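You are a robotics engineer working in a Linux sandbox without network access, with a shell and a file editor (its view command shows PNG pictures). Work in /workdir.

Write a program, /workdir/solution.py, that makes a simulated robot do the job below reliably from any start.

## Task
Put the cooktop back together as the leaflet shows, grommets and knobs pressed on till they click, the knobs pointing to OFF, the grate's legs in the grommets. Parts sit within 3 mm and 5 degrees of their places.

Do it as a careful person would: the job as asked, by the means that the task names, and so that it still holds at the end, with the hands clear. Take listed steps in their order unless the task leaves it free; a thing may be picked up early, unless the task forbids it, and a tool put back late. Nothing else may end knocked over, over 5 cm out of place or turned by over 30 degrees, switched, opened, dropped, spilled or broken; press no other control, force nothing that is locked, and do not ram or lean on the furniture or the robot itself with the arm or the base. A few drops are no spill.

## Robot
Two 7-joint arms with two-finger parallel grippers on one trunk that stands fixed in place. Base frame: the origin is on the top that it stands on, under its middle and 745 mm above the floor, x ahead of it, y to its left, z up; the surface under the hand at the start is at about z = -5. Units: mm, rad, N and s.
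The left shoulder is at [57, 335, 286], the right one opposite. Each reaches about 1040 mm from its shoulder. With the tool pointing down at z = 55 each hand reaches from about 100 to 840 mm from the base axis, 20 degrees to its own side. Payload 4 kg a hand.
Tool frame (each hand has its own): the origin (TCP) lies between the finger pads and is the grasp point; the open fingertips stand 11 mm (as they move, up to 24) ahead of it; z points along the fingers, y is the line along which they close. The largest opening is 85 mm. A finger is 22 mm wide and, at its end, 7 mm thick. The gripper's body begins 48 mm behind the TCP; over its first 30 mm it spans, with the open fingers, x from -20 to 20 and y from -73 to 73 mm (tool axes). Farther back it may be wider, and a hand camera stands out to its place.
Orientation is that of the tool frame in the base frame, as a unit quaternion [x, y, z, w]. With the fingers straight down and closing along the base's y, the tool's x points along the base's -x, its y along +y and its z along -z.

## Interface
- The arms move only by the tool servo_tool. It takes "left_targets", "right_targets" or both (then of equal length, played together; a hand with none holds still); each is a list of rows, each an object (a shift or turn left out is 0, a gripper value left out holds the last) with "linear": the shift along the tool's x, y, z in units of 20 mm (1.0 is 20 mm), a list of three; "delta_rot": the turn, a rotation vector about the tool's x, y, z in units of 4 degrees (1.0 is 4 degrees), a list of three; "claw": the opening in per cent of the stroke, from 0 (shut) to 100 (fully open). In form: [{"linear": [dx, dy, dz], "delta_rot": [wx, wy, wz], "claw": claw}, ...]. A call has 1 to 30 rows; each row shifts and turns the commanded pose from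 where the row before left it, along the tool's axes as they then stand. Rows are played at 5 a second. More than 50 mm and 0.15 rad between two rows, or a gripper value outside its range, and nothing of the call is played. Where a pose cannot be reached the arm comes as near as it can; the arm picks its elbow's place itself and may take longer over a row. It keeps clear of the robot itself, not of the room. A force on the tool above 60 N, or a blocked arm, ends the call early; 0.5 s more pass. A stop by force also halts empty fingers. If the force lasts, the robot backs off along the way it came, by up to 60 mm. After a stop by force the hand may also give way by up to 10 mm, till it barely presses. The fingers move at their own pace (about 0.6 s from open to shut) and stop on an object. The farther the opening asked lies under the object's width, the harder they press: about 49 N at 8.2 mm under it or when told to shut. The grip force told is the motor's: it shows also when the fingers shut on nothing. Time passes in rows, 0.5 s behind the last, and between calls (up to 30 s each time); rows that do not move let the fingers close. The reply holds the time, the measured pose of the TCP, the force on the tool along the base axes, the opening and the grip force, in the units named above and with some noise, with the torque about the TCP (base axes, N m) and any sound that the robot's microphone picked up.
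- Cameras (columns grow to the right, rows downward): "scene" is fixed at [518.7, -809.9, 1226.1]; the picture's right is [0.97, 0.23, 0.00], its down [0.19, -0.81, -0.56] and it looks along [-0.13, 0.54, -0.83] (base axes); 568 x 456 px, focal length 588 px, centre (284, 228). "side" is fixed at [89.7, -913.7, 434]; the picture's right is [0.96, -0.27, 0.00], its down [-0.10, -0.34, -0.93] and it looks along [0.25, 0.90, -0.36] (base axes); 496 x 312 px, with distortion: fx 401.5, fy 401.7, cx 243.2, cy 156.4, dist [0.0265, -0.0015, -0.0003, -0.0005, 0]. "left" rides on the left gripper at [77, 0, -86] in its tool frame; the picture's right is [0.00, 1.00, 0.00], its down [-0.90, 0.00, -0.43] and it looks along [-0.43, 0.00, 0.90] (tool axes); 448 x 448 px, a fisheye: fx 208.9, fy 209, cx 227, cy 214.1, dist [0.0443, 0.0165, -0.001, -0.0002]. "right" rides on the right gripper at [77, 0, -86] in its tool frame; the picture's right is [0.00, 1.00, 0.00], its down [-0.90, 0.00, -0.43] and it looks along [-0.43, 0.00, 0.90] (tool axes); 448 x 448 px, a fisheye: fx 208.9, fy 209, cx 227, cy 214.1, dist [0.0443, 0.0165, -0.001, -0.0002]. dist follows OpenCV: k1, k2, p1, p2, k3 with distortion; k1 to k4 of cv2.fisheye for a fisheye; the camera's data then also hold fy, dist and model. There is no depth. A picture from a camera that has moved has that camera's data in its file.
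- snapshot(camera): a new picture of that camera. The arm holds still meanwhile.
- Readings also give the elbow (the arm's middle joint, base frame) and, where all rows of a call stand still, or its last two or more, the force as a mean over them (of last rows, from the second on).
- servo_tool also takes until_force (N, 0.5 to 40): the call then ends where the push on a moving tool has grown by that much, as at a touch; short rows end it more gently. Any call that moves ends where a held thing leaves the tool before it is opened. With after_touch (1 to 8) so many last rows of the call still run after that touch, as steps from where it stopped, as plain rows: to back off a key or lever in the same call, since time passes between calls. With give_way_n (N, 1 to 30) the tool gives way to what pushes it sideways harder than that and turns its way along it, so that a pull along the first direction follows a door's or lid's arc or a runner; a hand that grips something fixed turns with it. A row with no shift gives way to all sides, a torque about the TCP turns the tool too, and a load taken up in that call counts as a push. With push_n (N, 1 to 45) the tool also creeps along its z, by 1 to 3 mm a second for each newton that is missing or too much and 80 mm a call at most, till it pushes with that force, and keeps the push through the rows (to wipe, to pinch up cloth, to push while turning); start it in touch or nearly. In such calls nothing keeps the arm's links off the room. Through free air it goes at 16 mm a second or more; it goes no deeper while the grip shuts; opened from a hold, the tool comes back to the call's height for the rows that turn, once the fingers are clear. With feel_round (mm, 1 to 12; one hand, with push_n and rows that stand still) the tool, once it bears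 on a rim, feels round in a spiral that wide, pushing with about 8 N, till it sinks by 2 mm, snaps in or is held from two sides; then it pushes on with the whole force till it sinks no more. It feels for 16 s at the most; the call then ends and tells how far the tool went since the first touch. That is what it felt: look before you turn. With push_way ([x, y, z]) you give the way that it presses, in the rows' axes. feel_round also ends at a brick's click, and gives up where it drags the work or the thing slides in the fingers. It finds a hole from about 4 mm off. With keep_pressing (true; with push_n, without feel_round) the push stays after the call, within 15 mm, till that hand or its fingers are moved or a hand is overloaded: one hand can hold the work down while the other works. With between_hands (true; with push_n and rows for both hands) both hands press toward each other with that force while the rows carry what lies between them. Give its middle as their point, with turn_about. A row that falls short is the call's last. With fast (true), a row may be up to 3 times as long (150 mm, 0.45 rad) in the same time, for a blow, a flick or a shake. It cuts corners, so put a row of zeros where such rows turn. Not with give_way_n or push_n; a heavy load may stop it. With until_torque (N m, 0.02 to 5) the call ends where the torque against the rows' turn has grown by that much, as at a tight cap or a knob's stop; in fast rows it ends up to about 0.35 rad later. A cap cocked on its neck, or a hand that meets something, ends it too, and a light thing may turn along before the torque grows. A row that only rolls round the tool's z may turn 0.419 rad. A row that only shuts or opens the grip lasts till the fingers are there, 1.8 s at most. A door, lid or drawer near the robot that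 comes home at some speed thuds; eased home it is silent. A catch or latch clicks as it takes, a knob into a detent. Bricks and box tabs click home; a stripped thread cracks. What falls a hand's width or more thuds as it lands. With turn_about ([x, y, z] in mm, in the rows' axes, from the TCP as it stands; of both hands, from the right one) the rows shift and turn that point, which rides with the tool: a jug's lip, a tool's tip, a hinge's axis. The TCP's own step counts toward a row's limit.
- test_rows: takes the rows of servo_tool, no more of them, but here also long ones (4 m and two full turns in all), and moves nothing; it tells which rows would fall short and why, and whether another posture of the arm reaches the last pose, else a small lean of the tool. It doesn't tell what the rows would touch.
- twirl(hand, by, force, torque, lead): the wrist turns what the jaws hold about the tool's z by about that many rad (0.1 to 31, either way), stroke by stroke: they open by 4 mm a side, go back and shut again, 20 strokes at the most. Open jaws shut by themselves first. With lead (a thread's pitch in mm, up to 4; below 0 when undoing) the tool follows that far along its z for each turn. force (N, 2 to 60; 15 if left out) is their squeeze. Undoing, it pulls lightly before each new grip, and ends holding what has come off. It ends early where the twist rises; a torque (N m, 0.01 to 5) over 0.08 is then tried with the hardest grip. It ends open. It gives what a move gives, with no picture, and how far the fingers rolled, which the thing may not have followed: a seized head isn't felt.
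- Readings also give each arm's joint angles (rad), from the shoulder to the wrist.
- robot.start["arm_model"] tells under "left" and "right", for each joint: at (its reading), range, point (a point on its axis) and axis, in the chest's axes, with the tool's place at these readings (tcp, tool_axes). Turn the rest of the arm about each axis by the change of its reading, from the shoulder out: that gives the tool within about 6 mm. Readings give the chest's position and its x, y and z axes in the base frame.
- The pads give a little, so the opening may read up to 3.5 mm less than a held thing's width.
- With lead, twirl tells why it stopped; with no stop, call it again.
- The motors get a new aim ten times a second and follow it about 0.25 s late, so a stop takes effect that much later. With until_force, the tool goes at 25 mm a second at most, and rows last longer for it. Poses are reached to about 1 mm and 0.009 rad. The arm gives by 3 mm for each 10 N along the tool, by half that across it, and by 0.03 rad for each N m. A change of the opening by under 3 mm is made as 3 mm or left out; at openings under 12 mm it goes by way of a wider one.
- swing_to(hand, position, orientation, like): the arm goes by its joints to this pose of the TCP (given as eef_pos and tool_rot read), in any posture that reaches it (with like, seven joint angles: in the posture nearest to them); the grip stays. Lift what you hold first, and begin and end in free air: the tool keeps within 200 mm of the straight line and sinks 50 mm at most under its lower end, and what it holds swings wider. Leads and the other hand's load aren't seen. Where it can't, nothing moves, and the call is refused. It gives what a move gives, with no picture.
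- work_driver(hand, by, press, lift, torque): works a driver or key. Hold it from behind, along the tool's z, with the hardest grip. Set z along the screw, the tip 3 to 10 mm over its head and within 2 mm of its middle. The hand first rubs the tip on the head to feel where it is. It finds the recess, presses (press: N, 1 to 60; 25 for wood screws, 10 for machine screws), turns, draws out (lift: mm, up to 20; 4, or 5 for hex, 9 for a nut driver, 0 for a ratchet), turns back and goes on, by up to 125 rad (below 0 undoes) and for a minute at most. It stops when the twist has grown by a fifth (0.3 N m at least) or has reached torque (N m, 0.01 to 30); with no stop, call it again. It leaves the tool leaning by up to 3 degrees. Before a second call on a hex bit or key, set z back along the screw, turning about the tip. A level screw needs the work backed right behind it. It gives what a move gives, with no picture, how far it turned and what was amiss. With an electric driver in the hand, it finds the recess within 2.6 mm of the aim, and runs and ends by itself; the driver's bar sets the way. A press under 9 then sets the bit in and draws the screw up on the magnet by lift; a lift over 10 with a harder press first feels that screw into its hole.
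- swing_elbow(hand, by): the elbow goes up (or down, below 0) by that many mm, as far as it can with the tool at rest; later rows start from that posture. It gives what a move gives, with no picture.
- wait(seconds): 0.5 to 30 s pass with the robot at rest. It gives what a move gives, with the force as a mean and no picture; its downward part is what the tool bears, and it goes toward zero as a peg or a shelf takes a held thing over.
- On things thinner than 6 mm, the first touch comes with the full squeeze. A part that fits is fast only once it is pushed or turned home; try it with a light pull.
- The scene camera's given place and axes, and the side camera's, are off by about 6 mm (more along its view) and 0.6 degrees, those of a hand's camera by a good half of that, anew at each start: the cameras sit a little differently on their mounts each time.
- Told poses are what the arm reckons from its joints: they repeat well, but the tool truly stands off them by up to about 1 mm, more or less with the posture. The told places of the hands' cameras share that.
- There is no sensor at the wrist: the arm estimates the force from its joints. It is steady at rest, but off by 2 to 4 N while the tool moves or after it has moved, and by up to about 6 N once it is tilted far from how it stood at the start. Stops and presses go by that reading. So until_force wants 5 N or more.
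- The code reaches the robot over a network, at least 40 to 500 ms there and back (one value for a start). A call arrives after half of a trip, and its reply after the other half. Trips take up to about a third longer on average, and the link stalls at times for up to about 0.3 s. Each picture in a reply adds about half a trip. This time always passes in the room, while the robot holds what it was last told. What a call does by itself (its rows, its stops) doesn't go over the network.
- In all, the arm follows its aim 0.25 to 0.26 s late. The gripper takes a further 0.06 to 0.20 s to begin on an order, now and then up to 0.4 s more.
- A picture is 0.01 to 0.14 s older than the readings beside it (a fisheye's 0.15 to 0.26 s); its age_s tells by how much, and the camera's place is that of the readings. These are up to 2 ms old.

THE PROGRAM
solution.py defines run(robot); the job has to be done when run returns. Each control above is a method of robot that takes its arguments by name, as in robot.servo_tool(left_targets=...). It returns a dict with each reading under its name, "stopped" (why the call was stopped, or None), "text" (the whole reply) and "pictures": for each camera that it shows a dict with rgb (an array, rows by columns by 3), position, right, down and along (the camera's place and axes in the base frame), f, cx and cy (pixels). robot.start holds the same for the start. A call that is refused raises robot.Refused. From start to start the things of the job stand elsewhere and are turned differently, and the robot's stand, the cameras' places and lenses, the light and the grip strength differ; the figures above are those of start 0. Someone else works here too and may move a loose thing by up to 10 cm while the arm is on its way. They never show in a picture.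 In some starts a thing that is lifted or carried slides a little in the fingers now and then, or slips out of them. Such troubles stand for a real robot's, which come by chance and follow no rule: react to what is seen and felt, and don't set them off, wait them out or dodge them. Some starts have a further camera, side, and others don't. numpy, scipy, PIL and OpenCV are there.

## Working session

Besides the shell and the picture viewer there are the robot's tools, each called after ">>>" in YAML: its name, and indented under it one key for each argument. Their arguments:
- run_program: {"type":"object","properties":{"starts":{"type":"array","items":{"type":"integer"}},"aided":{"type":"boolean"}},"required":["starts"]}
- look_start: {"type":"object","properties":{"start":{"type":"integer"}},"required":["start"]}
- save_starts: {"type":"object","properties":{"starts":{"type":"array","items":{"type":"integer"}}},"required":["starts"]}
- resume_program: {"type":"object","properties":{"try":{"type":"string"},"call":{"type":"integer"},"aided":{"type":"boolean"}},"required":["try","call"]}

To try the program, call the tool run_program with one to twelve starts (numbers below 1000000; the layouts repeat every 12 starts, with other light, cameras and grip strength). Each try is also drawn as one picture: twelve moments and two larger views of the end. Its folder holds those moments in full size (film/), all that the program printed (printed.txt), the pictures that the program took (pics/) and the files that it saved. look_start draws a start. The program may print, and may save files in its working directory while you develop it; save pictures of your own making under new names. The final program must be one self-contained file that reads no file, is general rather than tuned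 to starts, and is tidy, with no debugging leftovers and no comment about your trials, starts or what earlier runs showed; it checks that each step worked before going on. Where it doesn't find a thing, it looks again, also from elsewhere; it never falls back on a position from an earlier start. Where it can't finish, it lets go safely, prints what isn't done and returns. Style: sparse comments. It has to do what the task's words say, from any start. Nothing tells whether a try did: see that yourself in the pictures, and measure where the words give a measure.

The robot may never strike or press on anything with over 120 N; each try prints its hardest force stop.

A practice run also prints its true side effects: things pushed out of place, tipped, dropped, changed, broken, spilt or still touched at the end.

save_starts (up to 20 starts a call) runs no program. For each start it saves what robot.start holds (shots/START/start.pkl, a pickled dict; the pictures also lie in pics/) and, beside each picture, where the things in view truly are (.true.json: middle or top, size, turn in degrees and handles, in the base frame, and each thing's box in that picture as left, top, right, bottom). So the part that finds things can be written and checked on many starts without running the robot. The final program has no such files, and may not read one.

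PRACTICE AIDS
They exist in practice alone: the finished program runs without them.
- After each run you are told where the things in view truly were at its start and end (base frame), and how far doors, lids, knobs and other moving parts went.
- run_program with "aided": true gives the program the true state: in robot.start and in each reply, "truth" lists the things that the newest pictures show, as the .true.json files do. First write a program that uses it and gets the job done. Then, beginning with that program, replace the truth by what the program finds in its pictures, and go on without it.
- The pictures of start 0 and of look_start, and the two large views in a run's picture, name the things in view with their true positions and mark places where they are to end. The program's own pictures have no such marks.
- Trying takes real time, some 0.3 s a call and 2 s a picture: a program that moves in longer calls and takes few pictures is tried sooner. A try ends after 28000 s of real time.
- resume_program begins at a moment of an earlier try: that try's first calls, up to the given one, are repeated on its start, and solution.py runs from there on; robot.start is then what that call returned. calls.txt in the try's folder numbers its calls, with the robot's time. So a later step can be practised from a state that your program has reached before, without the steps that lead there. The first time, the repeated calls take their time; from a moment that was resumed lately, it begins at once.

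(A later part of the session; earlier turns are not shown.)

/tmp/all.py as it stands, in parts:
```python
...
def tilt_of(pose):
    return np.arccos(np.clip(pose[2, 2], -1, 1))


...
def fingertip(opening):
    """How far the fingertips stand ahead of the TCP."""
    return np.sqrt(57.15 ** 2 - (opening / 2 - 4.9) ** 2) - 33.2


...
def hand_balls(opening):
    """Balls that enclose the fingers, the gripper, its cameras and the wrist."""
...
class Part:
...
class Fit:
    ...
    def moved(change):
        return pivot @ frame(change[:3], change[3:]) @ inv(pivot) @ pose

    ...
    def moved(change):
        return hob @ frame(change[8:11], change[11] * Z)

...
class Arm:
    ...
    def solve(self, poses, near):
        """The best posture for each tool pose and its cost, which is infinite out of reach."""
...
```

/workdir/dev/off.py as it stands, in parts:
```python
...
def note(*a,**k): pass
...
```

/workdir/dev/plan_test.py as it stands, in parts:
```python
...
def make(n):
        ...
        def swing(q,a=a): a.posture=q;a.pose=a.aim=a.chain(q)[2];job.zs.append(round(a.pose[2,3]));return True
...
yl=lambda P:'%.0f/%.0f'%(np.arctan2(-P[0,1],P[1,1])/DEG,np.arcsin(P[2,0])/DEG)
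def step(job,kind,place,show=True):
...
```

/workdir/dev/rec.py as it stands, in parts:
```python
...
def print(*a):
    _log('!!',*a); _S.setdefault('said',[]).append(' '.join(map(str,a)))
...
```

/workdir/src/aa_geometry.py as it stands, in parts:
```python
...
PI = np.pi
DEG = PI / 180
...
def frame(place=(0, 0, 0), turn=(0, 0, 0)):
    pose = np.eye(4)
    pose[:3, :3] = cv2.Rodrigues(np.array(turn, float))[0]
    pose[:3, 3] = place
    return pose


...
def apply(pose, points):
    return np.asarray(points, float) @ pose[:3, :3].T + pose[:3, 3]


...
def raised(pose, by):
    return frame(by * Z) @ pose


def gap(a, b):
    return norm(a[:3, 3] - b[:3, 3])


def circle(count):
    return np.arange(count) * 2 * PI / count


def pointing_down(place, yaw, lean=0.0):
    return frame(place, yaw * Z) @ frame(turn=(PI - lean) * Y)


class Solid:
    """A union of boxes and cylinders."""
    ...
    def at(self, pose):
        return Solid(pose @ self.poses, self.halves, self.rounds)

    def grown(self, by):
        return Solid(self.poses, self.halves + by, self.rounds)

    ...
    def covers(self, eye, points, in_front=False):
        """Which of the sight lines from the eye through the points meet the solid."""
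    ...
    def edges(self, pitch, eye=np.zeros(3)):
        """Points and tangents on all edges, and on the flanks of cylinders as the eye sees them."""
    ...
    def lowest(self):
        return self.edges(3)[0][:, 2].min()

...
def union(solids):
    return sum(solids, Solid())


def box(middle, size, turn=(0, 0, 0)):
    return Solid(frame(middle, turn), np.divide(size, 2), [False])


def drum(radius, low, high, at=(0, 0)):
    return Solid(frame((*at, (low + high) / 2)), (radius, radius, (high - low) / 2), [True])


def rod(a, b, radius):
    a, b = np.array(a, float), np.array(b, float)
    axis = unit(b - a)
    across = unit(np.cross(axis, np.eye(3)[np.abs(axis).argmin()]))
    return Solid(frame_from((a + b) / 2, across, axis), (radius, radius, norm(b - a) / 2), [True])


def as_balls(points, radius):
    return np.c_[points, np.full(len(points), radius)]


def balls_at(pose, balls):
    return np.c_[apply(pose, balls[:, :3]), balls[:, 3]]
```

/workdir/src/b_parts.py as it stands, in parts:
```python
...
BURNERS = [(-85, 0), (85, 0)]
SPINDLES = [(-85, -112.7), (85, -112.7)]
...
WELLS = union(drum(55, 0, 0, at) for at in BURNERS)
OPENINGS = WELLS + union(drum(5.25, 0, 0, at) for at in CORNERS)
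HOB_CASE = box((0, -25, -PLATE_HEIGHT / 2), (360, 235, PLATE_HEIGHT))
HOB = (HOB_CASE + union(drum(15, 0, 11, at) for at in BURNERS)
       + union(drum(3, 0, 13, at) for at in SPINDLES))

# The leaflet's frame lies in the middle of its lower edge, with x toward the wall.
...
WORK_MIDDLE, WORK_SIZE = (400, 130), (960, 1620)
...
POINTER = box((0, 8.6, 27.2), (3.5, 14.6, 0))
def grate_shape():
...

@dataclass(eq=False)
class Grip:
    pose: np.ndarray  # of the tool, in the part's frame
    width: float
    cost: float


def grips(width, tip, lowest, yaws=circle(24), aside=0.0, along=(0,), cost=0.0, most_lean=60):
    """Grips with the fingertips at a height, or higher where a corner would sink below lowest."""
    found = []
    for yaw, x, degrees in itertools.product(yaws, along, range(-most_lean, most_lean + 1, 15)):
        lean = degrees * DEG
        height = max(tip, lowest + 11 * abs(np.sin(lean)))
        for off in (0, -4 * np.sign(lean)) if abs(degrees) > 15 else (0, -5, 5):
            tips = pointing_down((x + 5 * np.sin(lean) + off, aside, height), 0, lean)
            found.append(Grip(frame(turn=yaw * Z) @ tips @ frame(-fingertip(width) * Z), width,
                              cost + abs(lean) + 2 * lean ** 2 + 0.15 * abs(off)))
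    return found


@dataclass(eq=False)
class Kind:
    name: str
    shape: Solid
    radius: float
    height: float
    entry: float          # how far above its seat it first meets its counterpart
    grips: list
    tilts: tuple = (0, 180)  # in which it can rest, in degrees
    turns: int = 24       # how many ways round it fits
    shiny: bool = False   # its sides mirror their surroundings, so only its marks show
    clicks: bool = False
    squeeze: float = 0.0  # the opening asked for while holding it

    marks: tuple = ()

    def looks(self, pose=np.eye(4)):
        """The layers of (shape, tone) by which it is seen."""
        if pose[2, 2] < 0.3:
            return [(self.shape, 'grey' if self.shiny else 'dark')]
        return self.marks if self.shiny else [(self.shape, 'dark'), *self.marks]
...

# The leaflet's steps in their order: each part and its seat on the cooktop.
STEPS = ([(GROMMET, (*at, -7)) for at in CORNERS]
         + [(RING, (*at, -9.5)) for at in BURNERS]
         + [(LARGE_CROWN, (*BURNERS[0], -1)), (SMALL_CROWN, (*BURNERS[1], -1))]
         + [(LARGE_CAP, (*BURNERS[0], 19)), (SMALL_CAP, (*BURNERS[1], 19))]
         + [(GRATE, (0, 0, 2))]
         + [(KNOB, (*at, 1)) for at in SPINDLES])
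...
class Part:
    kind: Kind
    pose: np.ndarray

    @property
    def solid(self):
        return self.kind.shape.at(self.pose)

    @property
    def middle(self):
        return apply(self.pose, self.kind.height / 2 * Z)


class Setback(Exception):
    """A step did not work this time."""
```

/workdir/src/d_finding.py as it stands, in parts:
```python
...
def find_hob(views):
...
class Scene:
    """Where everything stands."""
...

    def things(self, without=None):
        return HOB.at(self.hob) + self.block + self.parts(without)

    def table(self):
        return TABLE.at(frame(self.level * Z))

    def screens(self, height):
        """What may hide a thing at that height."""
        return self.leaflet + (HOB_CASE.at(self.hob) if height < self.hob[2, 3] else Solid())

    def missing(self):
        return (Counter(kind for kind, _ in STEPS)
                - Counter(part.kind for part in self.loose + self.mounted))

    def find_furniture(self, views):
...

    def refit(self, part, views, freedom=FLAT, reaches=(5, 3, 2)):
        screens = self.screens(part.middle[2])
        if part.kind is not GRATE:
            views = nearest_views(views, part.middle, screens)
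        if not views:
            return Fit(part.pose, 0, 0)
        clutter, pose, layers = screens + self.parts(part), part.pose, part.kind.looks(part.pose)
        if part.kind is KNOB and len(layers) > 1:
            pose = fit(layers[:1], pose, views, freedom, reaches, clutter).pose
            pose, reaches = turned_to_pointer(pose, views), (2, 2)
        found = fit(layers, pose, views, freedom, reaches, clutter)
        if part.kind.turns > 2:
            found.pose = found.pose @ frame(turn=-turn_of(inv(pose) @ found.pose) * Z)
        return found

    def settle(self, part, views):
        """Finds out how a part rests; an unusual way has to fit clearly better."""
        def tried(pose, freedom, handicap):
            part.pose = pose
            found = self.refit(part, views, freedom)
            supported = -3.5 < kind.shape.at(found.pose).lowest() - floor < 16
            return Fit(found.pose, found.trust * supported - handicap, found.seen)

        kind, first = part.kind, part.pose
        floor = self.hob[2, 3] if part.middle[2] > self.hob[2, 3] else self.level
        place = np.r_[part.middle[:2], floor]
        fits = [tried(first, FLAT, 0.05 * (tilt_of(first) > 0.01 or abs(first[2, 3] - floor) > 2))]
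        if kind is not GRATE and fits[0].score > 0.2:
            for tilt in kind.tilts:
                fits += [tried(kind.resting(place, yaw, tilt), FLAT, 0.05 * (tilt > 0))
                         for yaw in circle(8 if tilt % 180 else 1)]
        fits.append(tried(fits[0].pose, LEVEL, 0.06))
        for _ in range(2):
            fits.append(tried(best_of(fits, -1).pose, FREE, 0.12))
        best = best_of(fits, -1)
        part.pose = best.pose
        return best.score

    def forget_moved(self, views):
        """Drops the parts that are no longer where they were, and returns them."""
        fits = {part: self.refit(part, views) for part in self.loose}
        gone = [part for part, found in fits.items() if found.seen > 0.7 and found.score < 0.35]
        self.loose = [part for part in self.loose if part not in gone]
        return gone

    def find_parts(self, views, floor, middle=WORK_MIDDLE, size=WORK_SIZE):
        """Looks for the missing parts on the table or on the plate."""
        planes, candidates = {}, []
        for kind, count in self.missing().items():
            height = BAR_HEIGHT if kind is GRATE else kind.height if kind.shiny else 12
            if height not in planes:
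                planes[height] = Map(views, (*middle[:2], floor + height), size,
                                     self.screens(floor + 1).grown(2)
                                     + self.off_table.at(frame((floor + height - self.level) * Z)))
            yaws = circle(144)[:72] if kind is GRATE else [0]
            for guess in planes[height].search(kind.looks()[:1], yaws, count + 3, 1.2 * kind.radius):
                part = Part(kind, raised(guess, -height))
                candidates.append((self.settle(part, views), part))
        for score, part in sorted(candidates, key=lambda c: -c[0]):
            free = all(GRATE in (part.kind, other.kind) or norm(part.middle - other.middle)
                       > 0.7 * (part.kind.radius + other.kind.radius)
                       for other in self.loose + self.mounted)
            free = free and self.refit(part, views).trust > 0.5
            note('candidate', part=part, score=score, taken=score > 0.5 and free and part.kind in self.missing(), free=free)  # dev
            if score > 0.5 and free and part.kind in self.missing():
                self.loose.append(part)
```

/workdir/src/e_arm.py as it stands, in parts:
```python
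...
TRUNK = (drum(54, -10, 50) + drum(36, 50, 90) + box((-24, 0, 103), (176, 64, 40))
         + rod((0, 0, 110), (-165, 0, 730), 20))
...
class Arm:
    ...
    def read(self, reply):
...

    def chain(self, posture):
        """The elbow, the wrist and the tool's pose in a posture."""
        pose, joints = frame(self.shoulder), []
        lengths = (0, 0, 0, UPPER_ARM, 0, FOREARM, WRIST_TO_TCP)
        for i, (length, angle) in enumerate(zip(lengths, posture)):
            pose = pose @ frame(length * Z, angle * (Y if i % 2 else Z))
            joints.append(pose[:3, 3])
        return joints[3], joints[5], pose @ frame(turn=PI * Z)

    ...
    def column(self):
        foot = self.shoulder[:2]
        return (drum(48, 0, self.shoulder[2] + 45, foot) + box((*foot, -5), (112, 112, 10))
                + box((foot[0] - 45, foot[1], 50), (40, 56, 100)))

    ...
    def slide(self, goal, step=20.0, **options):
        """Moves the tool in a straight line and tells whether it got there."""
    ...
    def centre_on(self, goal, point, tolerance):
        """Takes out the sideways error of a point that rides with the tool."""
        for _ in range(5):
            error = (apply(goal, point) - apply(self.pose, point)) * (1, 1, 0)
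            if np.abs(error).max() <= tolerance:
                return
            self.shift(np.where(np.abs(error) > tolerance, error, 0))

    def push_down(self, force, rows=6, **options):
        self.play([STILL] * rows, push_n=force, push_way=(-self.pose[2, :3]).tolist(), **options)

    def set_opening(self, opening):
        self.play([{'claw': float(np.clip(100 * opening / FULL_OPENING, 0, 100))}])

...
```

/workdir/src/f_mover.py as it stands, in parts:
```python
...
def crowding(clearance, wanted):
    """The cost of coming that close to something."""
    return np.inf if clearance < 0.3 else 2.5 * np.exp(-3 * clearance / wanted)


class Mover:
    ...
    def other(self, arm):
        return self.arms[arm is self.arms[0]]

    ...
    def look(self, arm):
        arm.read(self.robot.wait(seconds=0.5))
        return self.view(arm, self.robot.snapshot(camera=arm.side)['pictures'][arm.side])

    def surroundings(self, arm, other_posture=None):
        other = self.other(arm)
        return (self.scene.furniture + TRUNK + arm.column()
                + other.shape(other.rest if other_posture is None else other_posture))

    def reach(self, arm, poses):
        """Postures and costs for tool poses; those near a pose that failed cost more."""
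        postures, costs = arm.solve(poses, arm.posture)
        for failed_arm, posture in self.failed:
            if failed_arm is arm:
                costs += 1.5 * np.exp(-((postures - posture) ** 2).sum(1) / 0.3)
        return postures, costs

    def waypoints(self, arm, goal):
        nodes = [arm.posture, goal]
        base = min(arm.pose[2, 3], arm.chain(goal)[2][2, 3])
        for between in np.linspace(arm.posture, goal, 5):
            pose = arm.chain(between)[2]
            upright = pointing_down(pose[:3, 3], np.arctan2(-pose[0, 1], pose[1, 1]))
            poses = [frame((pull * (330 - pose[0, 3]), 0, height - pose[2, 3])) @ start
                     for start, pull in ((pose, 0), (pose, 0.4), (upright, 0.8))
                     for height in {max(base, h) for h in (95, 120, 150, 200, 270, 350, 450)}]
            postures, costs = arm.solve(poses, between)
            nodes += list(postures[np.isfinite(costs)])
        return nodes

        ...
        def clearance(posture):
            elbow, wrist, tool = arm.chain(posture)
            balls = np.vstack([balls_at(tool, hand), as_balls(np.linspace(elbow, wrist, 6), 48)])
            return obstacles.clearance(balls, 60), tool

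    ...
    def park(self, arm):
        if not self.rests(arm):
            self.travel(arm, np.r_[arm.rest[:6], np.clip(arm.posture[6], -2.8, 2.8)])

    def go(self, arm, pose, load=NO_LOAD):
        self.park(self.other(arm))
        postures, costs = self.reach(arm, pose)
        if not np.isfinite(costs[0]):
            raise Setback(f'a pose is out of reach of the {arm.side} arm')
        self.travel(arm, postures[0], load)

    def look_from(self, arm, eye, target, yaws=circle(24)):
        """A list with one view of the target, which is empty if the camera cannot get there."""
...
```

```bash
cd /workdir && cp -r src /tmp/src_ctx2 && python - <<'EOF'
import re
def sub(f,a,b):
    s=open(f).read(); assert s.count(a)==1,(f,a,s.count(a)); open(f,'w').write(s.replace(a,b))
f='src/aa_geometry.py'
sub(f,'''def rod(a, b, radius):''','''def hoop(radius, thickness, low, high, at=(0, 0)):
    stave = box((radius + thickness / 2, 0, (low + high) / 2), (thickness, 0.4 * radius, high - low))
    return union(stave.at(frame((*at, 0), angle * Z)) for angle in circle(16))


def rod(a, b, radius):''')
f='src/b_parts.py'
sub(f,'''HOB = (HOB_CASE + union(drum(15, 0, 11, at) for at in BURNERS)
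       + union(drum(3, 0, 13, at) for at in SPINDLES))
''','''HOB = (box((0, -25, -27), (360, 235, 36))
       + union(box((0, y, -5), (360, depth, 10)) for y, depth in ((73.75, 37.5), (-98.75, 87.5)))
       + union(box((x, 0, -5), (width, 110, 10)) for x, width in ((-160, 40), (0, 60), (160, 40)))
       + union(hoop(55, 20, -10, 0, at) + drum(15, -10, 11, at) for at in BURNERS)
       + union(drum(3, 0, 13, at) for at in SPINDLES))
''')
s=open(f).read()
i=s.index('@dataclass(eq=False)\nclass Kind'); j=s.index("# The leaflet's steps")
s=s[:i]+'''@dataclass(eq=False)
class Kind:
    name: str
    shape: Solid
    radius: float
    height: float
    entry: float          # how far above its seat it first meets its counterpart
    grips: list           # with which it can be mounted
    waist: float = 0.0    # height of its widest section, if the fingers can span that
    tilts: tuple = (0,)   # in which it can be set down, in degrees
    turns: int = 24       # how many ways round it fits
    clicks: bool = False
    squeeze: float = 0.0  # the opening asked for while holding it
    marks: tuple = ()     # layers of (shape, tone) on its upper side
    shiny: bool = False   # its sides mirror their surroundings, so only its marks show
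    walls: Solid = None   # what the fingers meet, if it is hollow

    def looks(self, pose=np.eye(4)):
        """The layers of (shape, tone) by which it is seen."""
        if pose[2, 2] < 0.3:
            return [(self.shape, 'grey' if self.shiny else 'dark')]
        return self.marks if self.shiny else [(self.shape, 'dark'), *self.marks]

    def resting(self, place, yaw=0.0, tilt=0.0):
        """Its pose with the middle over a place on which it rests."""
        pose = frame(turn=yaw * Z) @ frame(turn=tilt * DEG * X) @ frame(-self.height / 2 * Z)
        return raised(frame(place) @ pose, -self.shape.at(pose).lowest())


def crown(name, radius, stem):
    return Kind(name, drum(stem, 0, 11) + drum(radius, 11, 26), radius, 26, 12,
                grips(2 * radius, 13, 8), waist=18.5, tilts=(0, 36, 60, 90, 180), shiny=True,
                marks=((drum(radius + 0.3, 26, 26), 'grey'), (drum(radius - 4.2, 25, 25), 'dark')))


def cap(name, radius):
    shape = drum(radius - 8, 0, 6) + drum(radius, 6, 12) + drum(0.7 * radius, 12, 13.5)
    return Kind(name, shape, radius, 14, 6, grips(2 * radius, 4, 1.5), waist=9, tilts=(0, 70, 180))


GROMMET = Kind('grommet', drum(4.6, 0, 7) + drum(9, 7, 18), 9, 18, 7, grips(18, 9, 4.5),
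               waist=12.5, tilts=(0, 92, 180), clicks=True, squeeze=11)
RING = Kind('drip ring', drum(42, 0, 8) + drum(53.3, 8, 19), 53, 20, 21,
            grips(2.5, 11.5, 10.5, aside=51, most_lean=30)
            + grips(2.5, 11.5, 10.5, aside=-51, most_lean=30),
            marks=((drum(16.7, 0.5, 0.5), 'bright'),),
            walls=drum(42, 0, 2) + hoop(42, 8, 0, 8) + hoop(49.5, 3, 8, 19))
LARGE_CROWN, SMALL_CROWN = crown('large crown', 27, 9.7), crown('small crown', 20, 7.5)
LARGE_CAP, SMALL_CAP = cap('large cap', 29), cap('small cap', 22)
GRATE = Kind('grate', grate_shape(), 175, 45, 9,
             grips(6, 31, 24, circle(4), along=(-19, 19), most_lean=45), turns=2)
KNOB = Kind('knob', drum(17, 0, 7) + drum(16.2, 7, 14) + box((0, 0, 20.5), (12, 31, 13)), 17, 27,
            12, grips(12, 15.5, 15, (PI / 2, -PI / 2), most_lean=45), waist=7,
            tilts=(0, 110, 180), turns=1, clicks=True, marks=((POINTER, 'bright'),))

'''+s[j:]
s=s.replace('''    @property
    def middle(self):
        return apply(self.pose, self.kind.height / 2 * Z)
''','''    @property
    def middle(self):
        return apply(self.pose, self.kind.height / 2 * Z)

    def waist_grips(self):
        """Grips from above, however it lies."""
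        kind, axis = self.kind, self.pose[:3, 2]
        if not kind.waist:
            return []
        waist, floor, stands = apply(self.pose, kind.waist * Z), self.solid.lowest(), abs(axis[2]) > 0.97
        heading = np.arctan2(*(self.pose[1::-1, 0] if stands else axis[1::-1]))
        base = inv(self.pose) @ frame((*waist[:2], floor), heading * Z)
        askew = 0 if stands else 4 if kind is GROMMET else np.inf
        return [Grip(base @ grip.pose, grip.width, grip.cost + (askew if abs(grip.pose[0, 1]) > 0.1 else 0))
                for grip in grips(2 * kind.radius, waist[2] - floor - 4.5, 1.5)]
''')
open(f,'w').write(s)
EOF
cat > src/g_looking.py <<'EOF'
# ---------------------------------------------------------------- looking around

class Explorer(Mover):
    """Finds things with the hand cameras."""

    def __init__(self, robot):
        super().__init__(robot)
        self.bearings = itertools.count(0, 0.8)

    def survey(self, arm, shift=0.0):
        views, middle = [], self.scene.hob[1, 3]
        spots = [(450, 160), (450, 390), (450, 620), (190, 620), (190, 390), (190, 130)]
        for x, aside in spots:
            if aside < 500 or arm.sign > 0:
                spot = np.array([x + shift, middle + arm.sign * aside + shift, 0])
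                views += self.look_from(arm, spot + 420 * Z, spot)
        return views

    def calibrate(self, arm, views):
        hob = self.scene.hob[:3, 3]
        for i, yaw in enumerate(circle(4) + 0.4):
            eye = hob + frame(turn=yaw * Z)[:3, :3] @ (70 * (-1) ** i, 0, 210 + 40 * (i % 2))
            views += self.look_from(arm, eye, hob, yaw + np.linspace(-0.6, 0.6, 7))
        return calibrate([view for view in views if view.mount is arm.mount
                          and norm((view.eye - hob)[:2]) < 330], self.scene.hob)

    def explore(self):
        views = [self.view(arm, self.robot.start['pictures'][arm.side]) for arm in self.arms]
        hob = find_hob(views)
        for arm in self.arms:
            arm.shift(max(0, 335 - arm.pose[2, 3]) * Z, 30)
            views.append(self.look(arm))
        hob = find_hob(views) if hob is None else hob
        if hob is None:
            raise Setback('no cooktop stands within reach')
        self.scene = scene = Scene(hob)
        for arm in self.arms[::-1]:
            views += self.survey(arm)
        scene.hob = fit([(OPENINGS, 'dark')], hob, views, LEVEL).pose
        scene.find_furniture(views)
        first, second = (self.calibrate(arm, views) for arm in self.arms)
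        scene.hob = frame((second[:3, 3] - first[:3, 3]) / 2) @ first
        scene.find_furniture(views)
        scene.find_on_table(views)
        note('explored', job=self)  # dev

    def look_around(self, place, height=230.0, spread=90.0):
        """Views of a place from three sides, which are other ones each time."""
        views, bearing = [], next(self.bearings)
        for arm in sorted(self.arms, key=lambda a: abs(place[1] - a.shoulder[1]) + 400 * self.rests(a)):
            for angle in circle(3) + bearing:
                eye = place + (spread * np.cos(angle), spread * np.sin(angle), height)
                eye[0] = np.clip(eye[0], 140, 600)
                views += self.look_from(arm, eye, place)
            if len(views) > 1:
                break
        return views

    def search_near(self, place):
        scene = self.scene
        if scene.missing():
            place = np.r_[place[:2], scene.level]
            views = self.look_around(place, 270)
            scene.forget_moved(views)
            scene.find_on_table(views, place, (600, 600))
            if norm(place - scene.hob[:3, 3]) < 300:
                scene.find_on_hob(views)

    def search(self, places):
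        """Looks for the missing parts: near these places, on the cooktop, then everywhere."""
        for place in (*places, self.scene.hob[:3, 3]):
            self.search_near(place)
        if self.scene.missing():
            shift = 50 * np.cos(3 * next(self.bearings))
            views = [view for arm in sorted(self.arms, key=self.rests)
                     for view in self.survey(arm, shift)]
            self.scene.forget_moved(views)
            self.scene.find_on_table(views)

    def confirm(self, part, views):
        """Updates a part's place from fresh views; searches anew if anything has been moved."""
        gone = self.scene.forget_moved(views)
        if gone:
            self.search([other.middle for other in gone])
            raise Setback(f'a {gone[0].kind.name} was no longer in its place')
        found = self.scene.refit(part, views)
        note('confirm', part=part, found=found)  # dev
        if found.score < 0.5:
            if self.scene.settle(part, self.look_around(part.middle)) < 0.5:
                self.scene.loose.remove(part)
            raise Setback('it did not lie as expected')
        part.pose = found.pose

    def recheck_hob(self):
        scene = self.scene
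        views = self.look_around(scene.hob[:3, 3], 280)
        found = scene.fit_hob(scene.hob, views)
        if found.score < 0.5:
            guess = find_hob(views)
            found = found if guess is None else scene.fit_hob(guess, views)
        note('hob', found=found, scene=scene, seat=scene.hob)  # dev
        if found.score > 0.5:
            scene.move_hob(found.pose)


EOF
cat > src/h_planning.py <<'EOF'
# ---------------------------------------------------------------- choosing grips

HIGH_LOOK, LOW_LOOK, HOVER = 85.0, 24.0, 24.0
SIDEWAYS = [side + off for side in (0, PI) for off in (-0.5, 0, 0.5)]


@dataclass
class Transfer:
    arm: Arm
    part: Part
    grip: Grip
    opening: float
    goal: np.ndarray         # the part's pose at the end
    cost: float
    held: np.ndarray = None  # the part's pose in the tool frame, while it is gripped

    @property
    def carried(self):
        return self.arm.pose @ self.held

    def load(self):
        return as_balls(self.part.kind.shape.at(self.held).edges(12)[0], 1)

    def holds(self):
        least = self.part.kind.squeeze or max(self.grip.width - 5, 0)
        most = self.grip.width + 4
        return self.held is not None and least + 0.5 < self.arm.opening < most and self.arm.grip_force > 3


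class Planner(Explorer):
    """Decides which hand takes a part, and how."""

    def plan(self, arm, part, options, goals, limit):
        """The best way for an arm to bring a part to one of the goals, if it costs under limit."""
        def crowded(pose, opening, groups):
            balls = balls_at(pose, hand_balls(opening))
            balls = np.vstack([balls + (0, 0, lift, 0) for lift in (0, 20, 45, HIGH_LOOK)])
            return sum(crowding(solid.clearance(balls, 2 * wanted), wanted) for solid, wanted in groups)

        def reachable(poses, most_slope):
            costs = np.full(len(poses), np.inf)
            fair = (poses[:, 2, 2] < -0.2) & (np.abs(poses[:, 2, 1]) < most_slope)
            if fair.any():
                costs[fair] = self.reach_from_above(arm, poses[fair], HIGH_LOOK)
            return costs + 3 * np.abs(poses[:, 2, 1])

        def placing(pose, width):
            key = (width, *np.round(pose[:3].ravel(), 2))
            if key not in known:
                known[key] = np.mean([crowded(raised(pose, 3.5), width + more, at_goal)
                                      for more in (0, 9)])
            return known[key]

        scene, known, best = self.scene, {}, None
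        fixed = [(self.surroundings(arm), 20), (scene.table(), 1)]
        at_part, at_goal = (fixed + [(scene.things(part), wanted)] for wanted in (5, 1))
        taking = reachable(part.pose @ [grip.pose for grip in options], 0.65)
        taking += [grip.cost + 0.4 * self.rests(arm) for grip in options]
        for i in np.argsort(taking):
            grip = options[i]
            if taking[i] >= limit:
                break
            cost, opening = min((taking[i] + extra + crowded(part.pose @ grip.pose, opening, at_part),
                                 opening) for opening, extra
                                in ((grip.width + 16, 0), (grip.width + 7, 0.5)))
            if cost >= limit:
                continue
            costs = cost + reachable(goals @ grip.pose, 0.13)
            for k in np.argsort(costs):
                if costs[k] >= limit:
                    break
                total = costs[k] + placing(goals[k] @ grip.pose, grip.width)
                if total < limit:
                    best, limit = Transfer(arm, part, grip, opening, goals[k], total), total
        return best

    def best_transfer(self, parts, options, goals):
        best = None
        for part, arm in itertools.product(parts, self.arms):
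            best = self.plan(arm, part, options, np.array(goals), best.cost if best else np.inf) or best
        return best

    def free_spots(self, part, count=4):
        scene = self.scene
        around = (scene.things(part) + scene.furniture + scene.off_table + TRUNK
                  + union(arm.column() for arm in self.arms))
        spots = np.mgrid[220:640:40, -500:800:40, :1].reshape(3, -1).T + scene.level * Z
        room = np.array([around.clearance(as_balls([spot + 10 * Z], part.kind.radius), 110)
                         for spot in spots])
        way = norm(spots - part.middle, axis=1) + norm(spots - scene.hob[:3, 3], axis=1)
        chosen = []
        for i in np.argsort(0.08 * way - room):
            if room[i] > 10 and all(norm(spots[i] - spot) > 130 for spot in chosen):
                chosen.append(spots[i])
        return chosen[:count]

    def rearrangement(self, part):
        """A transfer to a free spot that leaves the part as upright as can be."""
        spots, options = self.free_spots(part), part.kind.grips + part.waist_grips()
        for tilt in part.kind.tilts if spots else ():
            rests = [part.kind.resting(spot, yaw, tilt)
                     for spot in spots for yaw in (SIDEWAYS if tilt % 180 else [0])]
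            plan = self.best_transfer([part], options, [rest @ frame(turn=spin * Z)
                                                        for rest in rests for spin in circle(24)])
            if plan:
                return plan
        return None

    def making_room(self, parts):
        """A rearrangement of one of these parts, or else of a part next to them."""
        balls = as_balls([part.middle for part in parts], parts[0].kind.radius)
        neighbours = [other for other in self.scene.loose
                      if other not in parts and other.solid.clearance(balls) < 40]
        neighbours.sort(key=lambda other: other.solid.clearance(balls))
        return next(filter(None, map(self.rearrangement, parts + neighbours)), None)


EOF
git mv 2>/dev/null; rm src/g_job.py; cat > src/i_job.py <<'EOF'
# ---------------------------------------------------------------- the job

ATTEMPTS = 10


class Job(Planner):

    def take(self, plan):
        arm, part, grip = plan.arm, plan.part, plan.grip
        note('plan', plan=plan)  # dev
        arm.set_opening(plan.opening)
        self.go(arm, raised(part.pose @ grip.pose, HIGH_LOOK))
        self.confirm(part, [self.look(arm)])
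        arm.slide(raised(part.pose @ grip.pose, LOW_LOOK), 5, until_force=15)
        self.confirm(part, [self.look(arm)])
        goal = part.pose @ grip.pose
        arm.slide(raised(goal, arm.aim[2, 3] - goal[2, 3]))
        arm.centre_on(goal, fingertip(grip.width) * Z, 0.6)
        arm.shift((goal[2, 3] - arm.aim[2, 3]) * Z, 3, until_force=10)
        if gap(arm.pose, goal) > 2.5:
            self.failed.append((arm, arm.posture))
            raise Setback('the hand did not get down to it')
        error = (goal[:3, 3] - arm.pose[:3, 3]) @ goal[:3, :3]
        plan.held = frame(error * (1, 0, 1)) @ inv(grip.pose)
        self.scene.loose.remove(part)
        arm.set_opening(part.kind.squeeze)
        note('gripped', arm=arm, part=part, held=plan.held)  # dev
        if not plan.holds():
            self.failed.append((arm, arm.posture))
            raise Setback('the fingers did not close on it')
        arm.shift(10 * Z, 4)
        arm.shift(50 * Z, 10)
        self.check_hold(plan, self.look(arm))

    def check_hold(self, plan, view):
        """Makes sure that the part is still in the fingers, and follows it if it has slid."""
        arm, kind = plan.arm, plan.part.kind
        if not plan.holds():
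            raise Setback('it slipped out of the fingers')
        pivot = arm.pose @ frame((fingertip(plan.grip.width) - 4) * Z)
        freedom = np.array([2, 1, 1, 0.03, 0.05, 0.03] if kind.radius > 40 else [2, 0.1, 0.1, 1e-6, 1e-6, 1e-6])
        found = fit(kind.looks(plan.carried), plan.carried, [view], freedom, (5, 3, 2, 2), pivot=pivot)
        note('held', arm=arm, part=plan.part, held=plan.held, found=found)  # dev
        if kind.radius > 40 and found.score > 0.6:
            plan.held = inv(arm.pose) @ found.pose

    def release(self, plan):
        plan.held = None
        plan.arm.set_opening(max(plan.grip.width + 9, plan.arm.opening + 4))
        plan.arm.shift(HOVER * Z, 6)

    def set_down(self, plan, pose):
        """Sets the part down in a pose, or else gently wherever the hand is."""
        arm = plan.arm
        try:
            self.go(arm, raised(pose @ inv(plan.held), 35), plan.load())
        except Setback as setback:
            print(f'Setting the {plan.part.kind.name} down on the spot: {setback}')
        floor = min(self.scene.level, plan.part.kind.shape.at(pose).lowest())
        arm.shift((floor - plan.part.kind.shape.at(plan.carried).lowest() - 1) * Z, 2, until_force=7)
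        note('down', arm=arm, part=plan.part, held=plan.held)  # dev
        self.release(plan)

    def insert(self, plan, seat):
        """Lowers the part into its seat and tells whether it went all the way in."""
        arm, part, scene, kind = plan.arm, plan.part, self.scene, plan.part.kind
        view = self.look(arm)
        self.check_hold(plan, view)
        found = scene.fit_hob(scene.hob, [view], kind.shape.at(plan.carried), plan.goal)
        note('hob', found=found, scene=scene, seat=plan.goal)  # dev
        if found.seen > 0.25 and found.score < 0.3:
            return False
        target = (found.pose if found.score > 0.5 else scene.hob) @ seat

        def height():
            return plan.carried[2, 3] - target[2, 3]

        goal, allowed = target @ inv(plan.held), 6 if kind is RING else 3.5
        arm.slide(raised(goal, kind.entry + 7), 8)
        arm.centre_on(goal, plan.held[:3, 3], 0.35)
        arm.shift(-(height() + 3) * Z, 1.5, until_force=7)
        note('touch', arm=arm, part=part, held=plan.held, height=height())  # dev
        if height() > allowed and plan.holds():
            arm.push_down(12, feel_round=4)
            note('felt', arm=arm, part=part, held=plan.held, height=height())  # dev
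        if kind is KNOB and height() < 7 and plan.holds():
            arm.push_down(45, rows=10)
            note('pushed', arm=arm, part=part, held=plan.held, height=height())  # dev
        if plan.holds() and (height() < allowed + 1 or arm.clicked):
            return True
        arm.slide(raised(goal, kind.entry + HOVER), 4)
        return False

    def press(self, part):
        """Presses a part home with the closed fingers."""
        top = apply(part.pose, part.kind.height * Z)
        poses = np.array([pointing_down(top, yaw, 0.26 * side) @ frame((-10 * side, 0, -fingertip(0)))
                          for side in (0, -1, 1) for yaw in circle(24)])
        costs = []
        for arm in self.arms:
            obstacles = self.surroundings(arm) + self.scene.things(part)
            costs.append(self.reach_from_above(arm, poses, 65) + self.rests(arm) + 12 * np.abs(poses[:, 2, 0])
                         + [crowding(obstacles.clearance(balls_at(pose, hand_balls(0))), 15) for pose in poses])
        side, best = np.unravel_index(np.argmin(costs), np.shape(costs))
        arm, goal = self.arms[side], poses[best]
        arm.set_opening(0)
        self.go(arm, raised(goal, part.kind.entry + 10))
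        arm.sounds = ''
        arm.shift(-(part.kind.entry + 13) * Z, 1.5, until_force=7)
        for force in (25, 45):
            if not arm.clicked:
                arm.push_down(force, rows=10)
                note('pressed', arm=arm, part=part, height=arm.pose[2, 3] - goal[2, 3])  # dev
        arm.shift(HOVER * Z, 6)
        return arm

    def mount(self, kind, place, awkward):
        """Makes one move toward mounting a part: into its seat, or to where it is easier to take."""
        scene = self.scene
        if not scene.loose_parts(kind):
            self.search([])
        parts = scene.loose_parts(kind)
        if not parts:
            raise Setback('none was found')
        seats = [scene.hob @ frame(place, yaw * Z) for yaw in circle(kind.turns)]
        direct = self.best_transfer(parts, kind.grips, seats)
        plan = (self.making_room(parts) if awkward or not direct else None) or direct
        if not plan:
            scene.loose = [part for part in scene.loose if part not in parts]
            self.search([part.middle for part in parts])
            raise Setback('the hands cannot get at it')
        arm, part = plan.arm, plan.part
        try:
            self.take(plan)
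            if plan is not direct:
                self.set_down(plan, plan.goal)
                self.search([arm.pose[:3, 3], part.middle])
                return
            self.go(arm, raised(plan.goal @ inv(plan.held), kind.entry + HOVER), plan.load())
            arm.sounds = ''
            seat = inv(scene.hob) @ plan.goal
            if not (self.insert(plan, seat) or self.insert(plan, seat)):
                self.failed.append((arm, arm.posture))
                raise Setback('it did not go into its seat')
        except Setback:
            self.recover(plan)
            raise
        self.release(plan)
        part.pose = plan.goal
        scene.loose.append(part)
        if kind.clicks and not arm.clicked:
            arm = self.press(part)
            if not arm.clicked:
                raise Setback('it did not click')
        scene.loose.remove(part)
        arm.shift(40 * Z, 12)
        if not (scene.shows_seated(part, [self.look(arm)])
                or scene.shows_seated(part, self.look_around(part.middle))):
            self.search([part.middle])
            if kind not in scene.missing():
                raise Setback('it did not stay in its seat')
        scene.mounted.append(part)

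    def recover(self, plan):
        """Frees the hand after a setback and finds the part again."""
        arm, place = plan.arm, plan.arm.pose[:3, 3]
        note('recover', arm=arm, place=place)  # dev
        arm.read(self.robot.wait(seconds=0.5))
        if plan.holds():
            self.set_down(plan, plan.part.pose)
            self.search([arm.pose[:3, 3], place])
            self.recheck_hob()
            return
        if place[2] < self.scene.level + 100:
            self.release(plan)
        self.search([place, plan.part.middle])

    def assemble(self):
        self.explore()
        for done, (kind, place) in enumerate(STEPS):
            for attempt in range(ATTEMPTS):
                try:
                    self.mount(kind, place, awkward=attempt == ATTEMPTS // 2)
                except Setback as setback:
                    print(f'Setback with the {kind.name}: {setback}.')
                if len(self.scene.mounted) > done:
                    break
            else:
                raise Setback(f'the {kind.name} could not be mounted')

    def clear_hands(self):
        for arm in self.arms if self.scene else ():
            try:
                self.park(arm)
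            except Setback:
                arm.shift(100 * Z, until_force=15)


def run(robot):
    job = Job(robot)
    try:
        job.assemble()
        print('The cooktop is assembled.')
    except Setback as setback:
        left = STEPS[len(job.scene.mounted):] if job.scene else STEPS
        print(f'Stopped: {setback}. Not mounted: {", ".join(kind.name for kind, _ in left)}.')
    job.clear_hands()
EOF
python - <<'EOF'
def sub(f,a,b):
    s=open(f).read(); assert s.count(a)==1,(f,a,s.count(a)); open(f,'w').write(s.replace(a,b))
f='/workdir/src/d_finding.py'
sub(f,'''    def things(self, without=None):
        return HOB.at(self.hob) + self.block + self.parts(without)
''','''    def things(self, without=None):
        return HOB.at(self.hob) + self.block + union(
            (part.kind.walls or part.kind.shape).at(part.pose)
            for part in self.loose + self.mounted if part is not without)

    def loose_parts(self, kind):
        return [part for part in self.loose if part.kind is kind]

    def over(self, solid, place):
        return solid.at(self.hob).covers(place + 100 * Z, place[None])[0]
''')
sub(f,'''        """What may hide a thing at that height."""
        return self.leaflet + (HOB_CASE.at(self.hob) if height < self.hob[2, 3] else Solid())
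''','''        """What may hide a thing at that height."""
        return self.leaflet + (HOB_CASE.at(self.hob) if height < self.hob[2, 3] - 10 else Solid())
''')
sub(f,'''    def refit(self, part, views,''','''    def fit_hob(self, guess, views, clutter=Solid(), pivot=None):
        grommets = union(part.solid for part in self.mounted if part.kind is GROMMET)
        others = union(part.solid for part in self.mounted if part.kind is not GROMMET)
        clutter = (clutter + others.at(guess @ inv(self.hob))).grown(1.5)
        return fit([(OPENINGS + grommets.at(inv(self.hob)), 'dark')], guess, views,
                   np.array([2, 2, 0.05, 1e-6, 1e-6, 0.002]), (4, 3, 2, 2), clutter, pivot)

    def move_hob(self, pose):
        for part in self.mounted:
            part.pose = pose @ inv(self.hob) @ part.pose
        self.hob = pose

    def shows_seated(self, part, views):
        if not views:
            return False
        found = fit([(shape, 'any') for shape, _ in part.kind.looks()], part.pose, views, FLAT, (2, 2))
        note('mounted', part=part, found=found)  # dev
        return found.score > 0.35 and gap(found.pose, part.pose) < 3

    def refit(self, part, views,''')
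sub(f,'''        if part.kind is KNOB and len(layers) > 1:''','''        if self.over(HOB_CASE, part.middle) and (part.kind.shiny or self.over(WELLS, part.middle)):
            layers = [(shape, 'any') for shape, _ in layers]
        if part.kind is KNOB and len(layers) > 1:''')
sub(f,'''            supported = -3.5 < kind.shape.at(found.pose).lowest() - floor < 16
''','''            supported = low < kind.shape.at(found.pose).lowest() - floor < high
''')
sub(f,'''        floor = self.hob[2, 3] if part.middle[2] > self.hob[2, 3] else self.level
''','''        floor, low, high = self.level, -3.5, 16
        if self.over(HOB_CASE, part.middle):
            floor, high = self.hob[2, 3] - 8 * self.over(WELLS, part.middle), 40
''')
sub(f,'''    def find_parts(self, views, floor, middle=WORK_MIDDLE, size=WORK_SIZE):
        """Looks for the missing parts on the table or on the plate."""
''','''    def find_on_table(self, views, middle=WORK_MIDDLE, size=WORK_SIZE):
        self.find_parts(views, self.level, middle, size)

    def find_on_hob(self, views):
        self.find_parts(views, self.hob[2, 3], self.hob[:3, 3], (500, 500))

    def find_parts(self, views, floor, middle, size):
''')
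f='/workdir/src/e_arm.py'
sub(f,'''    def chain(self, posture):''','''    @property
    def clicked(self):
        return 'snap' in self.sounds or 'click' in self.sounds

    def chain(self, posture):''')
f='/workdir/src/f_mover.py'
sub(f,'''    def waypoints(self, arm, goal):''','''    def reach_from_above(self, arm, poses, height):
        return np.maximum(*(self.reach(arm, raised(poses, lift))[1] for lift in (0, height)))

    def waypoints(self, arm, goal):''')
EOF
./build.sh; cat dev/plan_test.py; cat runs/013_start*/log.txt | grep '>>' | awk '{print $5}' | sort | uniq -c
```

```text
1567 solution.py
from off import *
import off
cal=pickle.load(open('/tmp/cal.pkl','rb'))
def make(n):
    start=pickle.load(open(f'/workdir/shots/{n}/start.pkl','rb'))
    job=Job(Fake(start));_,hob,tb,leaf=cal[n];T=layouts.truth(n)
    sc=job.scene=Scene(hob);z=sc.level
    t=[t for t in T if t['name']=='leaflet'][0];leaf=frame((*t['centre'][:2],z),(t['yaw']+90)*DEG*Z)@frame(-95*X)
    sc.leaflet=LEAFLET.at(leaf);sc.furniture=sc.leaflet.grown(4)+WALL_AND_COUNTER.at(tb).grown(10);sc.off_table=OFF_TABLE.at(tb)
    t=[t for t in T if t['name']=='grommet block'][0];sc.block=BLOCK.at(frame((*t['centre'][:2],z),(t['yaw']+90)*DEG*Z))
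    z0=[t for t in T if t['name']=='cooktop'][0]['foot_top_z'][0]
    for t in T:
        if t['name'] in NAMES: k=NAMES[t['name']];sc.loose.append(Part(k,k.resting((*t['centre'][:2],z+t['foot_top_z'][0]-z0),t['yaw']*DEG,t['tilt'])))
    for a in job.arms:
        a.posture=a.rest;a.pose=a.chain(a.rest)[2]
        def swing(q,a=a): a.posture=q;a.pose=a.aim=a.chain(q)[2];job.zs.append(round(a.pose[2,3]));return True
        a.swing=swing
    job.zs=[]
    return job
yl=lambda P:'%.0f/%.0f'%(np.arctan2(-P[0,1],P[1,1])/DEG,np.arcsin(P[2,0])/DEG)
def step(job,kind,place,show=True):
    sc=job.scene;t0=time.time();job.zs=[]
    goals=np.array([sc.hob@frame(place,y*Z) for y in circle(kind.turns)])
    parts=[p for p in sc.loose if p.kind is kind];ok=True
    try:
        q=job.best_transfer(parts,goals);a=q.arm;p=q.part;parts=[p]
        s=f"{kind.name} {p.middle[:2].round()} {a.side} {yl(p.pose@q.grip.pose)} > {yl(q.goal@q.grip.pose)} o{q.opening} c{q.cost:.1f}"
        a.opening=q.opening;job.go(a,raised(p.pose@q.grip.pose,HIGH_LOOK));sc.loose.remove(p);a.opening=q.grip.width
        a.swing(a.solve(raised(p.pose@q.grip.pose,60),a.posture)[0][0]);job.zs=[]
        job.go(a,raised(q.goal@q.grip.pose,kind.entry+HOVER),load_balls(kind,inv(q.grip.pose)))
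        if show and (q.cost>2 or max(job.zs)>170): print('   ',s,job.zs,'%.1fs'%(time.time()-t0))
    except Setback as e:
        ok=False
        if show: print('    FAIL',kind.name,parts[0].middle.round(),e)
        if parts[0] in sc.loose: sc.loose.remove(parts[0])
    sc.mounted.append(Part(kind,goals[0]));return ok
if __name__=='__main__':
    for n in [int(a) for a in sys.argv[1:]] or list(range(11))+[23]:
        job=make(n);print(n)
        for kind,place in STEPS: step(job,kind,place)
     28 None
     45 snap
```

```bash
cd /workdir && cat runs/013_start*/log.txt | grep ' pressed' | awk '{print $5}' | sort | uniq -c; python - <<'EOF'
def sub(f,a,b):
    s=open(f).read(); assert s.count(a)==1,(f,a,s.count(a)); open(f,'w').write(s.replace(a,b))
f='/workdir/src/i_job.py'
sub(f,'''        if place[2] < self.scene.level + 100:
            self.release(plan)
''','''        if plan.held is not None:
            self.release(plan)
        elif place[2] < self.scene.level + 100:
            arm.shift(HOVER * Z, 6)
''')
f='/workdir/src/d_finding.py'
sub(f,'''        return [part for part in self.loose if part.kind is kind]
''','''        """The loose parts of a kind; any that lies on the cooktop has to go first."""
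        parts = [part for part in self.loose if part.kind is kind]
        return [part for part in parts if self.over(HOB_CASE, part.middle)] or parts
''')
EOF
cat > dev/sub.py <<'EOF'
def sub(f,a,b):
    f='/workdir/'+f if '/' in f else '/workdir/src/'+f
    s=open(f).read(); assert s.count(a)==1,(f,a,s.count(a)); open(f,'w').write(s.replace(a,b))
EOF
python - <<'EOF'
s=open('/workdir/dev/plan_test.py').read()
s=s[:s.index('def step')]+'''def step(job,kind,place,show=2):
    sc=job.scene;t0=time.time();out=[];ok=False
    goals=[sc.hob@frame(place,y*Z) for y in circle(kind.turns)];worst=0
    for it in range(5):
        parts=sc.loose_parts(kind)
        d=job.best_transfer(parts,kind.grips,goals);q=d or job.making_room(parts)
        if not q: out.append(f'NO PLAN {parts[0].middle.round()}');break
        a=q.arm;p=q.part;worst=max(worst,q.cost)
        out.append(f"{'' if p.kind is kind else p.kind.name}{p.middle[:2].round()} t{tilt_of(p.pose)/DEG:.0f} {a.side[0]} {yl(p.pose@q.grip.pose)}>{yl(q.goal@q.grip.pose)} c{q.cost:.1f}")
        try:
            a.opening=q.opening;job.go(a,raised(p.pose@q.grip.pose,HIGH_LOOK));sc.loose.remove(p);a.opening=q.grip.width
            a.swing(a.solve(raised(p.pose@q.grip.pose,60),a.posture)[0][0]);q.held=inv(q.grip.pose)
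            job.go(a,raised(q.goal@q.grip.pose,kind.entry+HOVER),q.load())
        except Setback as e:
            out.append(str(e))
            if p not in sc.loose: sc.loose.append(p)
            continue
        if q is d: ok=True;break
        t=round(tilt_of(q.goal)/DEG);p.pose=q.goal
        if t in(70,60): p.pose=p.kind.resting(np.r_[p.middle[:2],sc.level],np.arctan2(q.goal[0,2],-q.goal[1,2]),{70:0,60:36}[t])
        sc.loose.append(p)
    if not ok or worst>show or (len(out)>1 and show<9): print('  ','ok' if ok else 'FAIL',kind.name,' | '.join(out),'%.1fs'%(time.time()-t0),flush=True)
    if not ok and parts[0] in sc.loose: sc.loose.remove(parts[0])
    sc.mounted.append(Part(kind,goals[0]));return ok,time.time()-t0,len(out)
def rnd(seed):
    rng=np.random.default_rng(seed);job=make((list(range(11))+[23])[seed%12]);sc=job.scene
    i=rng.choice([3,3,3,6,7,8,9,12]);kind,place=STEPS[i]
    for k,pl in STEPS[:i]: sc.loose.remove(sc.loose_parts(k)[rng.integers(len(sc.loose_parts(k)))]);sc.mounted.append(Part(k,sc.hob@frame(pl)))
    p=sc.loose_parts(kind)[0];tilt=rng.choice([t for t in kind.tilts if t not in(0,60,70)]);m=p.middle
    around=sc.things(p)+sc.furniture+sc.off_table+TRUNK+union(a.column() for a in job.arms)
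    while 1:
        p.pose=kind.resting(np.r_[m[:2]+rng.uniform(-70,70,2),sc.level],rng.uniform(0,7),tilt)
        if around.clearance(as_balls([p.middle],kind.radius))>1: break
    return (kind.name.split()[-1],tilt,*step(job,kind,place,99))
if __name__=='__main__':
    if sys.argv[1:2]==['r']:
        from multiprocessing import Pool
        R=Pool(8).map(rnd,range(int(sys.argv[2])),1)
        for k in sorted({r[:2] for r in R}):
            v=np.array([r[2:] for r in R if r[:2]==k],float);print(k,len(v),v.mean(0),v.max(0))
    else:
      for n in [int(a) for a in sys.argv[1:]] or list(range(11))+[23]:
        job=make(n);print(n)
        for kind,place in STEPS: step(job,kind,place,3)
'''
open('/workdir/dev/plan_test.py','w').write(s)
EOF
nproc; ls /tmp/cal.pkl; cd dev; export OMP_NUM_THREADS=1 OPENBLAS_NUM_THREADS=1; time python plan_test.py; time timeout 450 python plan_test.py r 96
```

```text
     38 0.0
2
/tmp/cal.pkl
0
1
2
3
4
5
   ok grommet [285. 281.] t94 r -69/15>-90/13 c2.7 | [220. 380.] t92 r -90/62>-124/-30 c2.9 1.7s
   ok knob [86. 25.] t0 r 20/45>-60/45 c2.9 | [260. 420.] t0 l -135/-15>176/-15 c1.8 3.8s
6
7
8
9
10
   ok knob [602. 394.] t0 l -73/-15>-120/-15 c1.6 | [420. 540.] t0 l 165/-0>-178/-0 c0.9 2.7s
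23
   FAIL knob [464. 538.] t110 l 121/-0>-119/-0 c1.3 | [380. 740.] t110 l -119/-0>-119/-0 c0.1 | [380. 780.] t110 l -119/-0>-119/-0 c0.1 | [380. 780.] t110 l -119/-0>-119/-0 c0.1 | [380. 780.] t110 l -119/-0>-119/-0 c0.1 4.4s
   FAIL knob [172. 146.] t110 r -50/-0>119/-0 c1.6 | [ 420. -340.] t110 r 119/-0>119/-0 c0.1 | [ 420. -340.] t110 r 119/-0>119/-0 c0.1 | [ 420. -340.] t110 r 119/-0>119/-0 c0.1 | [ 420. -340.] t110 r 119/-0>119/-0 c0.1 14.9s
   FAIL knob NO PLAN [361. 261.  17.] 1.7s
   FAIL knob [497. 585.] t110 l 151/-0>-119/-0 c1.2 | [420. 740.] t110 l -119/-0>-119/-0 c0.1 | [340. 740.] t110 l -119/-0>-119/-0 c0.1 | [260. 740.] t110 l -119/-0>-119/-0 c0.1 | [220. 740.] t110 l -119/-0>-119/-0 c0.1 3.3s
   FAIL grommet [662. 313.] t92 l -59/-30>119/-30 c3.7 | the left arm found no free way | [662. 313.] t92 l -59/-30>-61/-30 c2.5 | [620. 380.] t92 l -61/-0>-119/-0 c0.6 | [620. 380.] t92 l -119/-0>-119/-0 c0.1 | [620. 380.] t92 l -119/-0>-119/-0 c0.1 28.9s
   FAIL knob NO PLAN [84. 37. 13.] 1.3s
   FAIL knob [220. 331.] t110 r 103/-15>-119/-15 c2.2 | [ 260. -140.] t110 r -119/-0>-119/-0 c0.4 | [ 260. -140.] t110 r -119/-0>-119/-0 c0.2 | [ 260. -140.] t110 r -119/-0>-119/-0 c0.2 | [ 260. -140.] t110 r -119/-0>-119/-0 c0.2 11.2s
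   FAIL knob [197. 167.] t110 r 166/65>180/-45 c4.0 | the right arm found no free way | [197. 167.] t110 r -14/-45>-120/65 c5.0 | the right arm found no free way | [197. 167.] t110 r 166/65>180/-45 c5.5 | the right arm found no free way | [197. 167.] t110 r -14/-45>-120/65 c6.5 | the right arm found no free way | [197. 167.] t110 r 166/65>180/-45 c7.0 | the right arm found no free way 112.7s
('cap', np.int64(180)) 28 [ 1.   15.15  2.18] [  1.   132.95   6.  ]
('crown', np.int64(36)) 13 [1.   1.88 1.  ] [1.   5.36 1.  ]
('crown', np.int64(90)) 4 [1.   4.57 1.25] [1.   6.13 2.  ]
('crown', np.int64(180)) 8 [ 1.   24.25  2.25] [ 1.   55.67  4.  ]
('grommet', np.int64(92)) 12 [0.92 8.65 2.  ] [ 1.   28.93  6.  ]
('grommet', np.int64(180)) 13 [ 1.   16.17  2.54] [ 1.   24.01  4.  ]
('knob', np.int64(110)) 11 [ 0.36 19.18  4.  ] [  1.   112.74  10.  ]
('knob', np.int64(180)) 7 [ 1.   17.27  3.29] [ 1.   23.58  4.  ]
real	2m30.714s
user	2m20.500s
sys	0m10.109s

real	3m55.569s
user	6m19.580s
sys	0m13.988s
```

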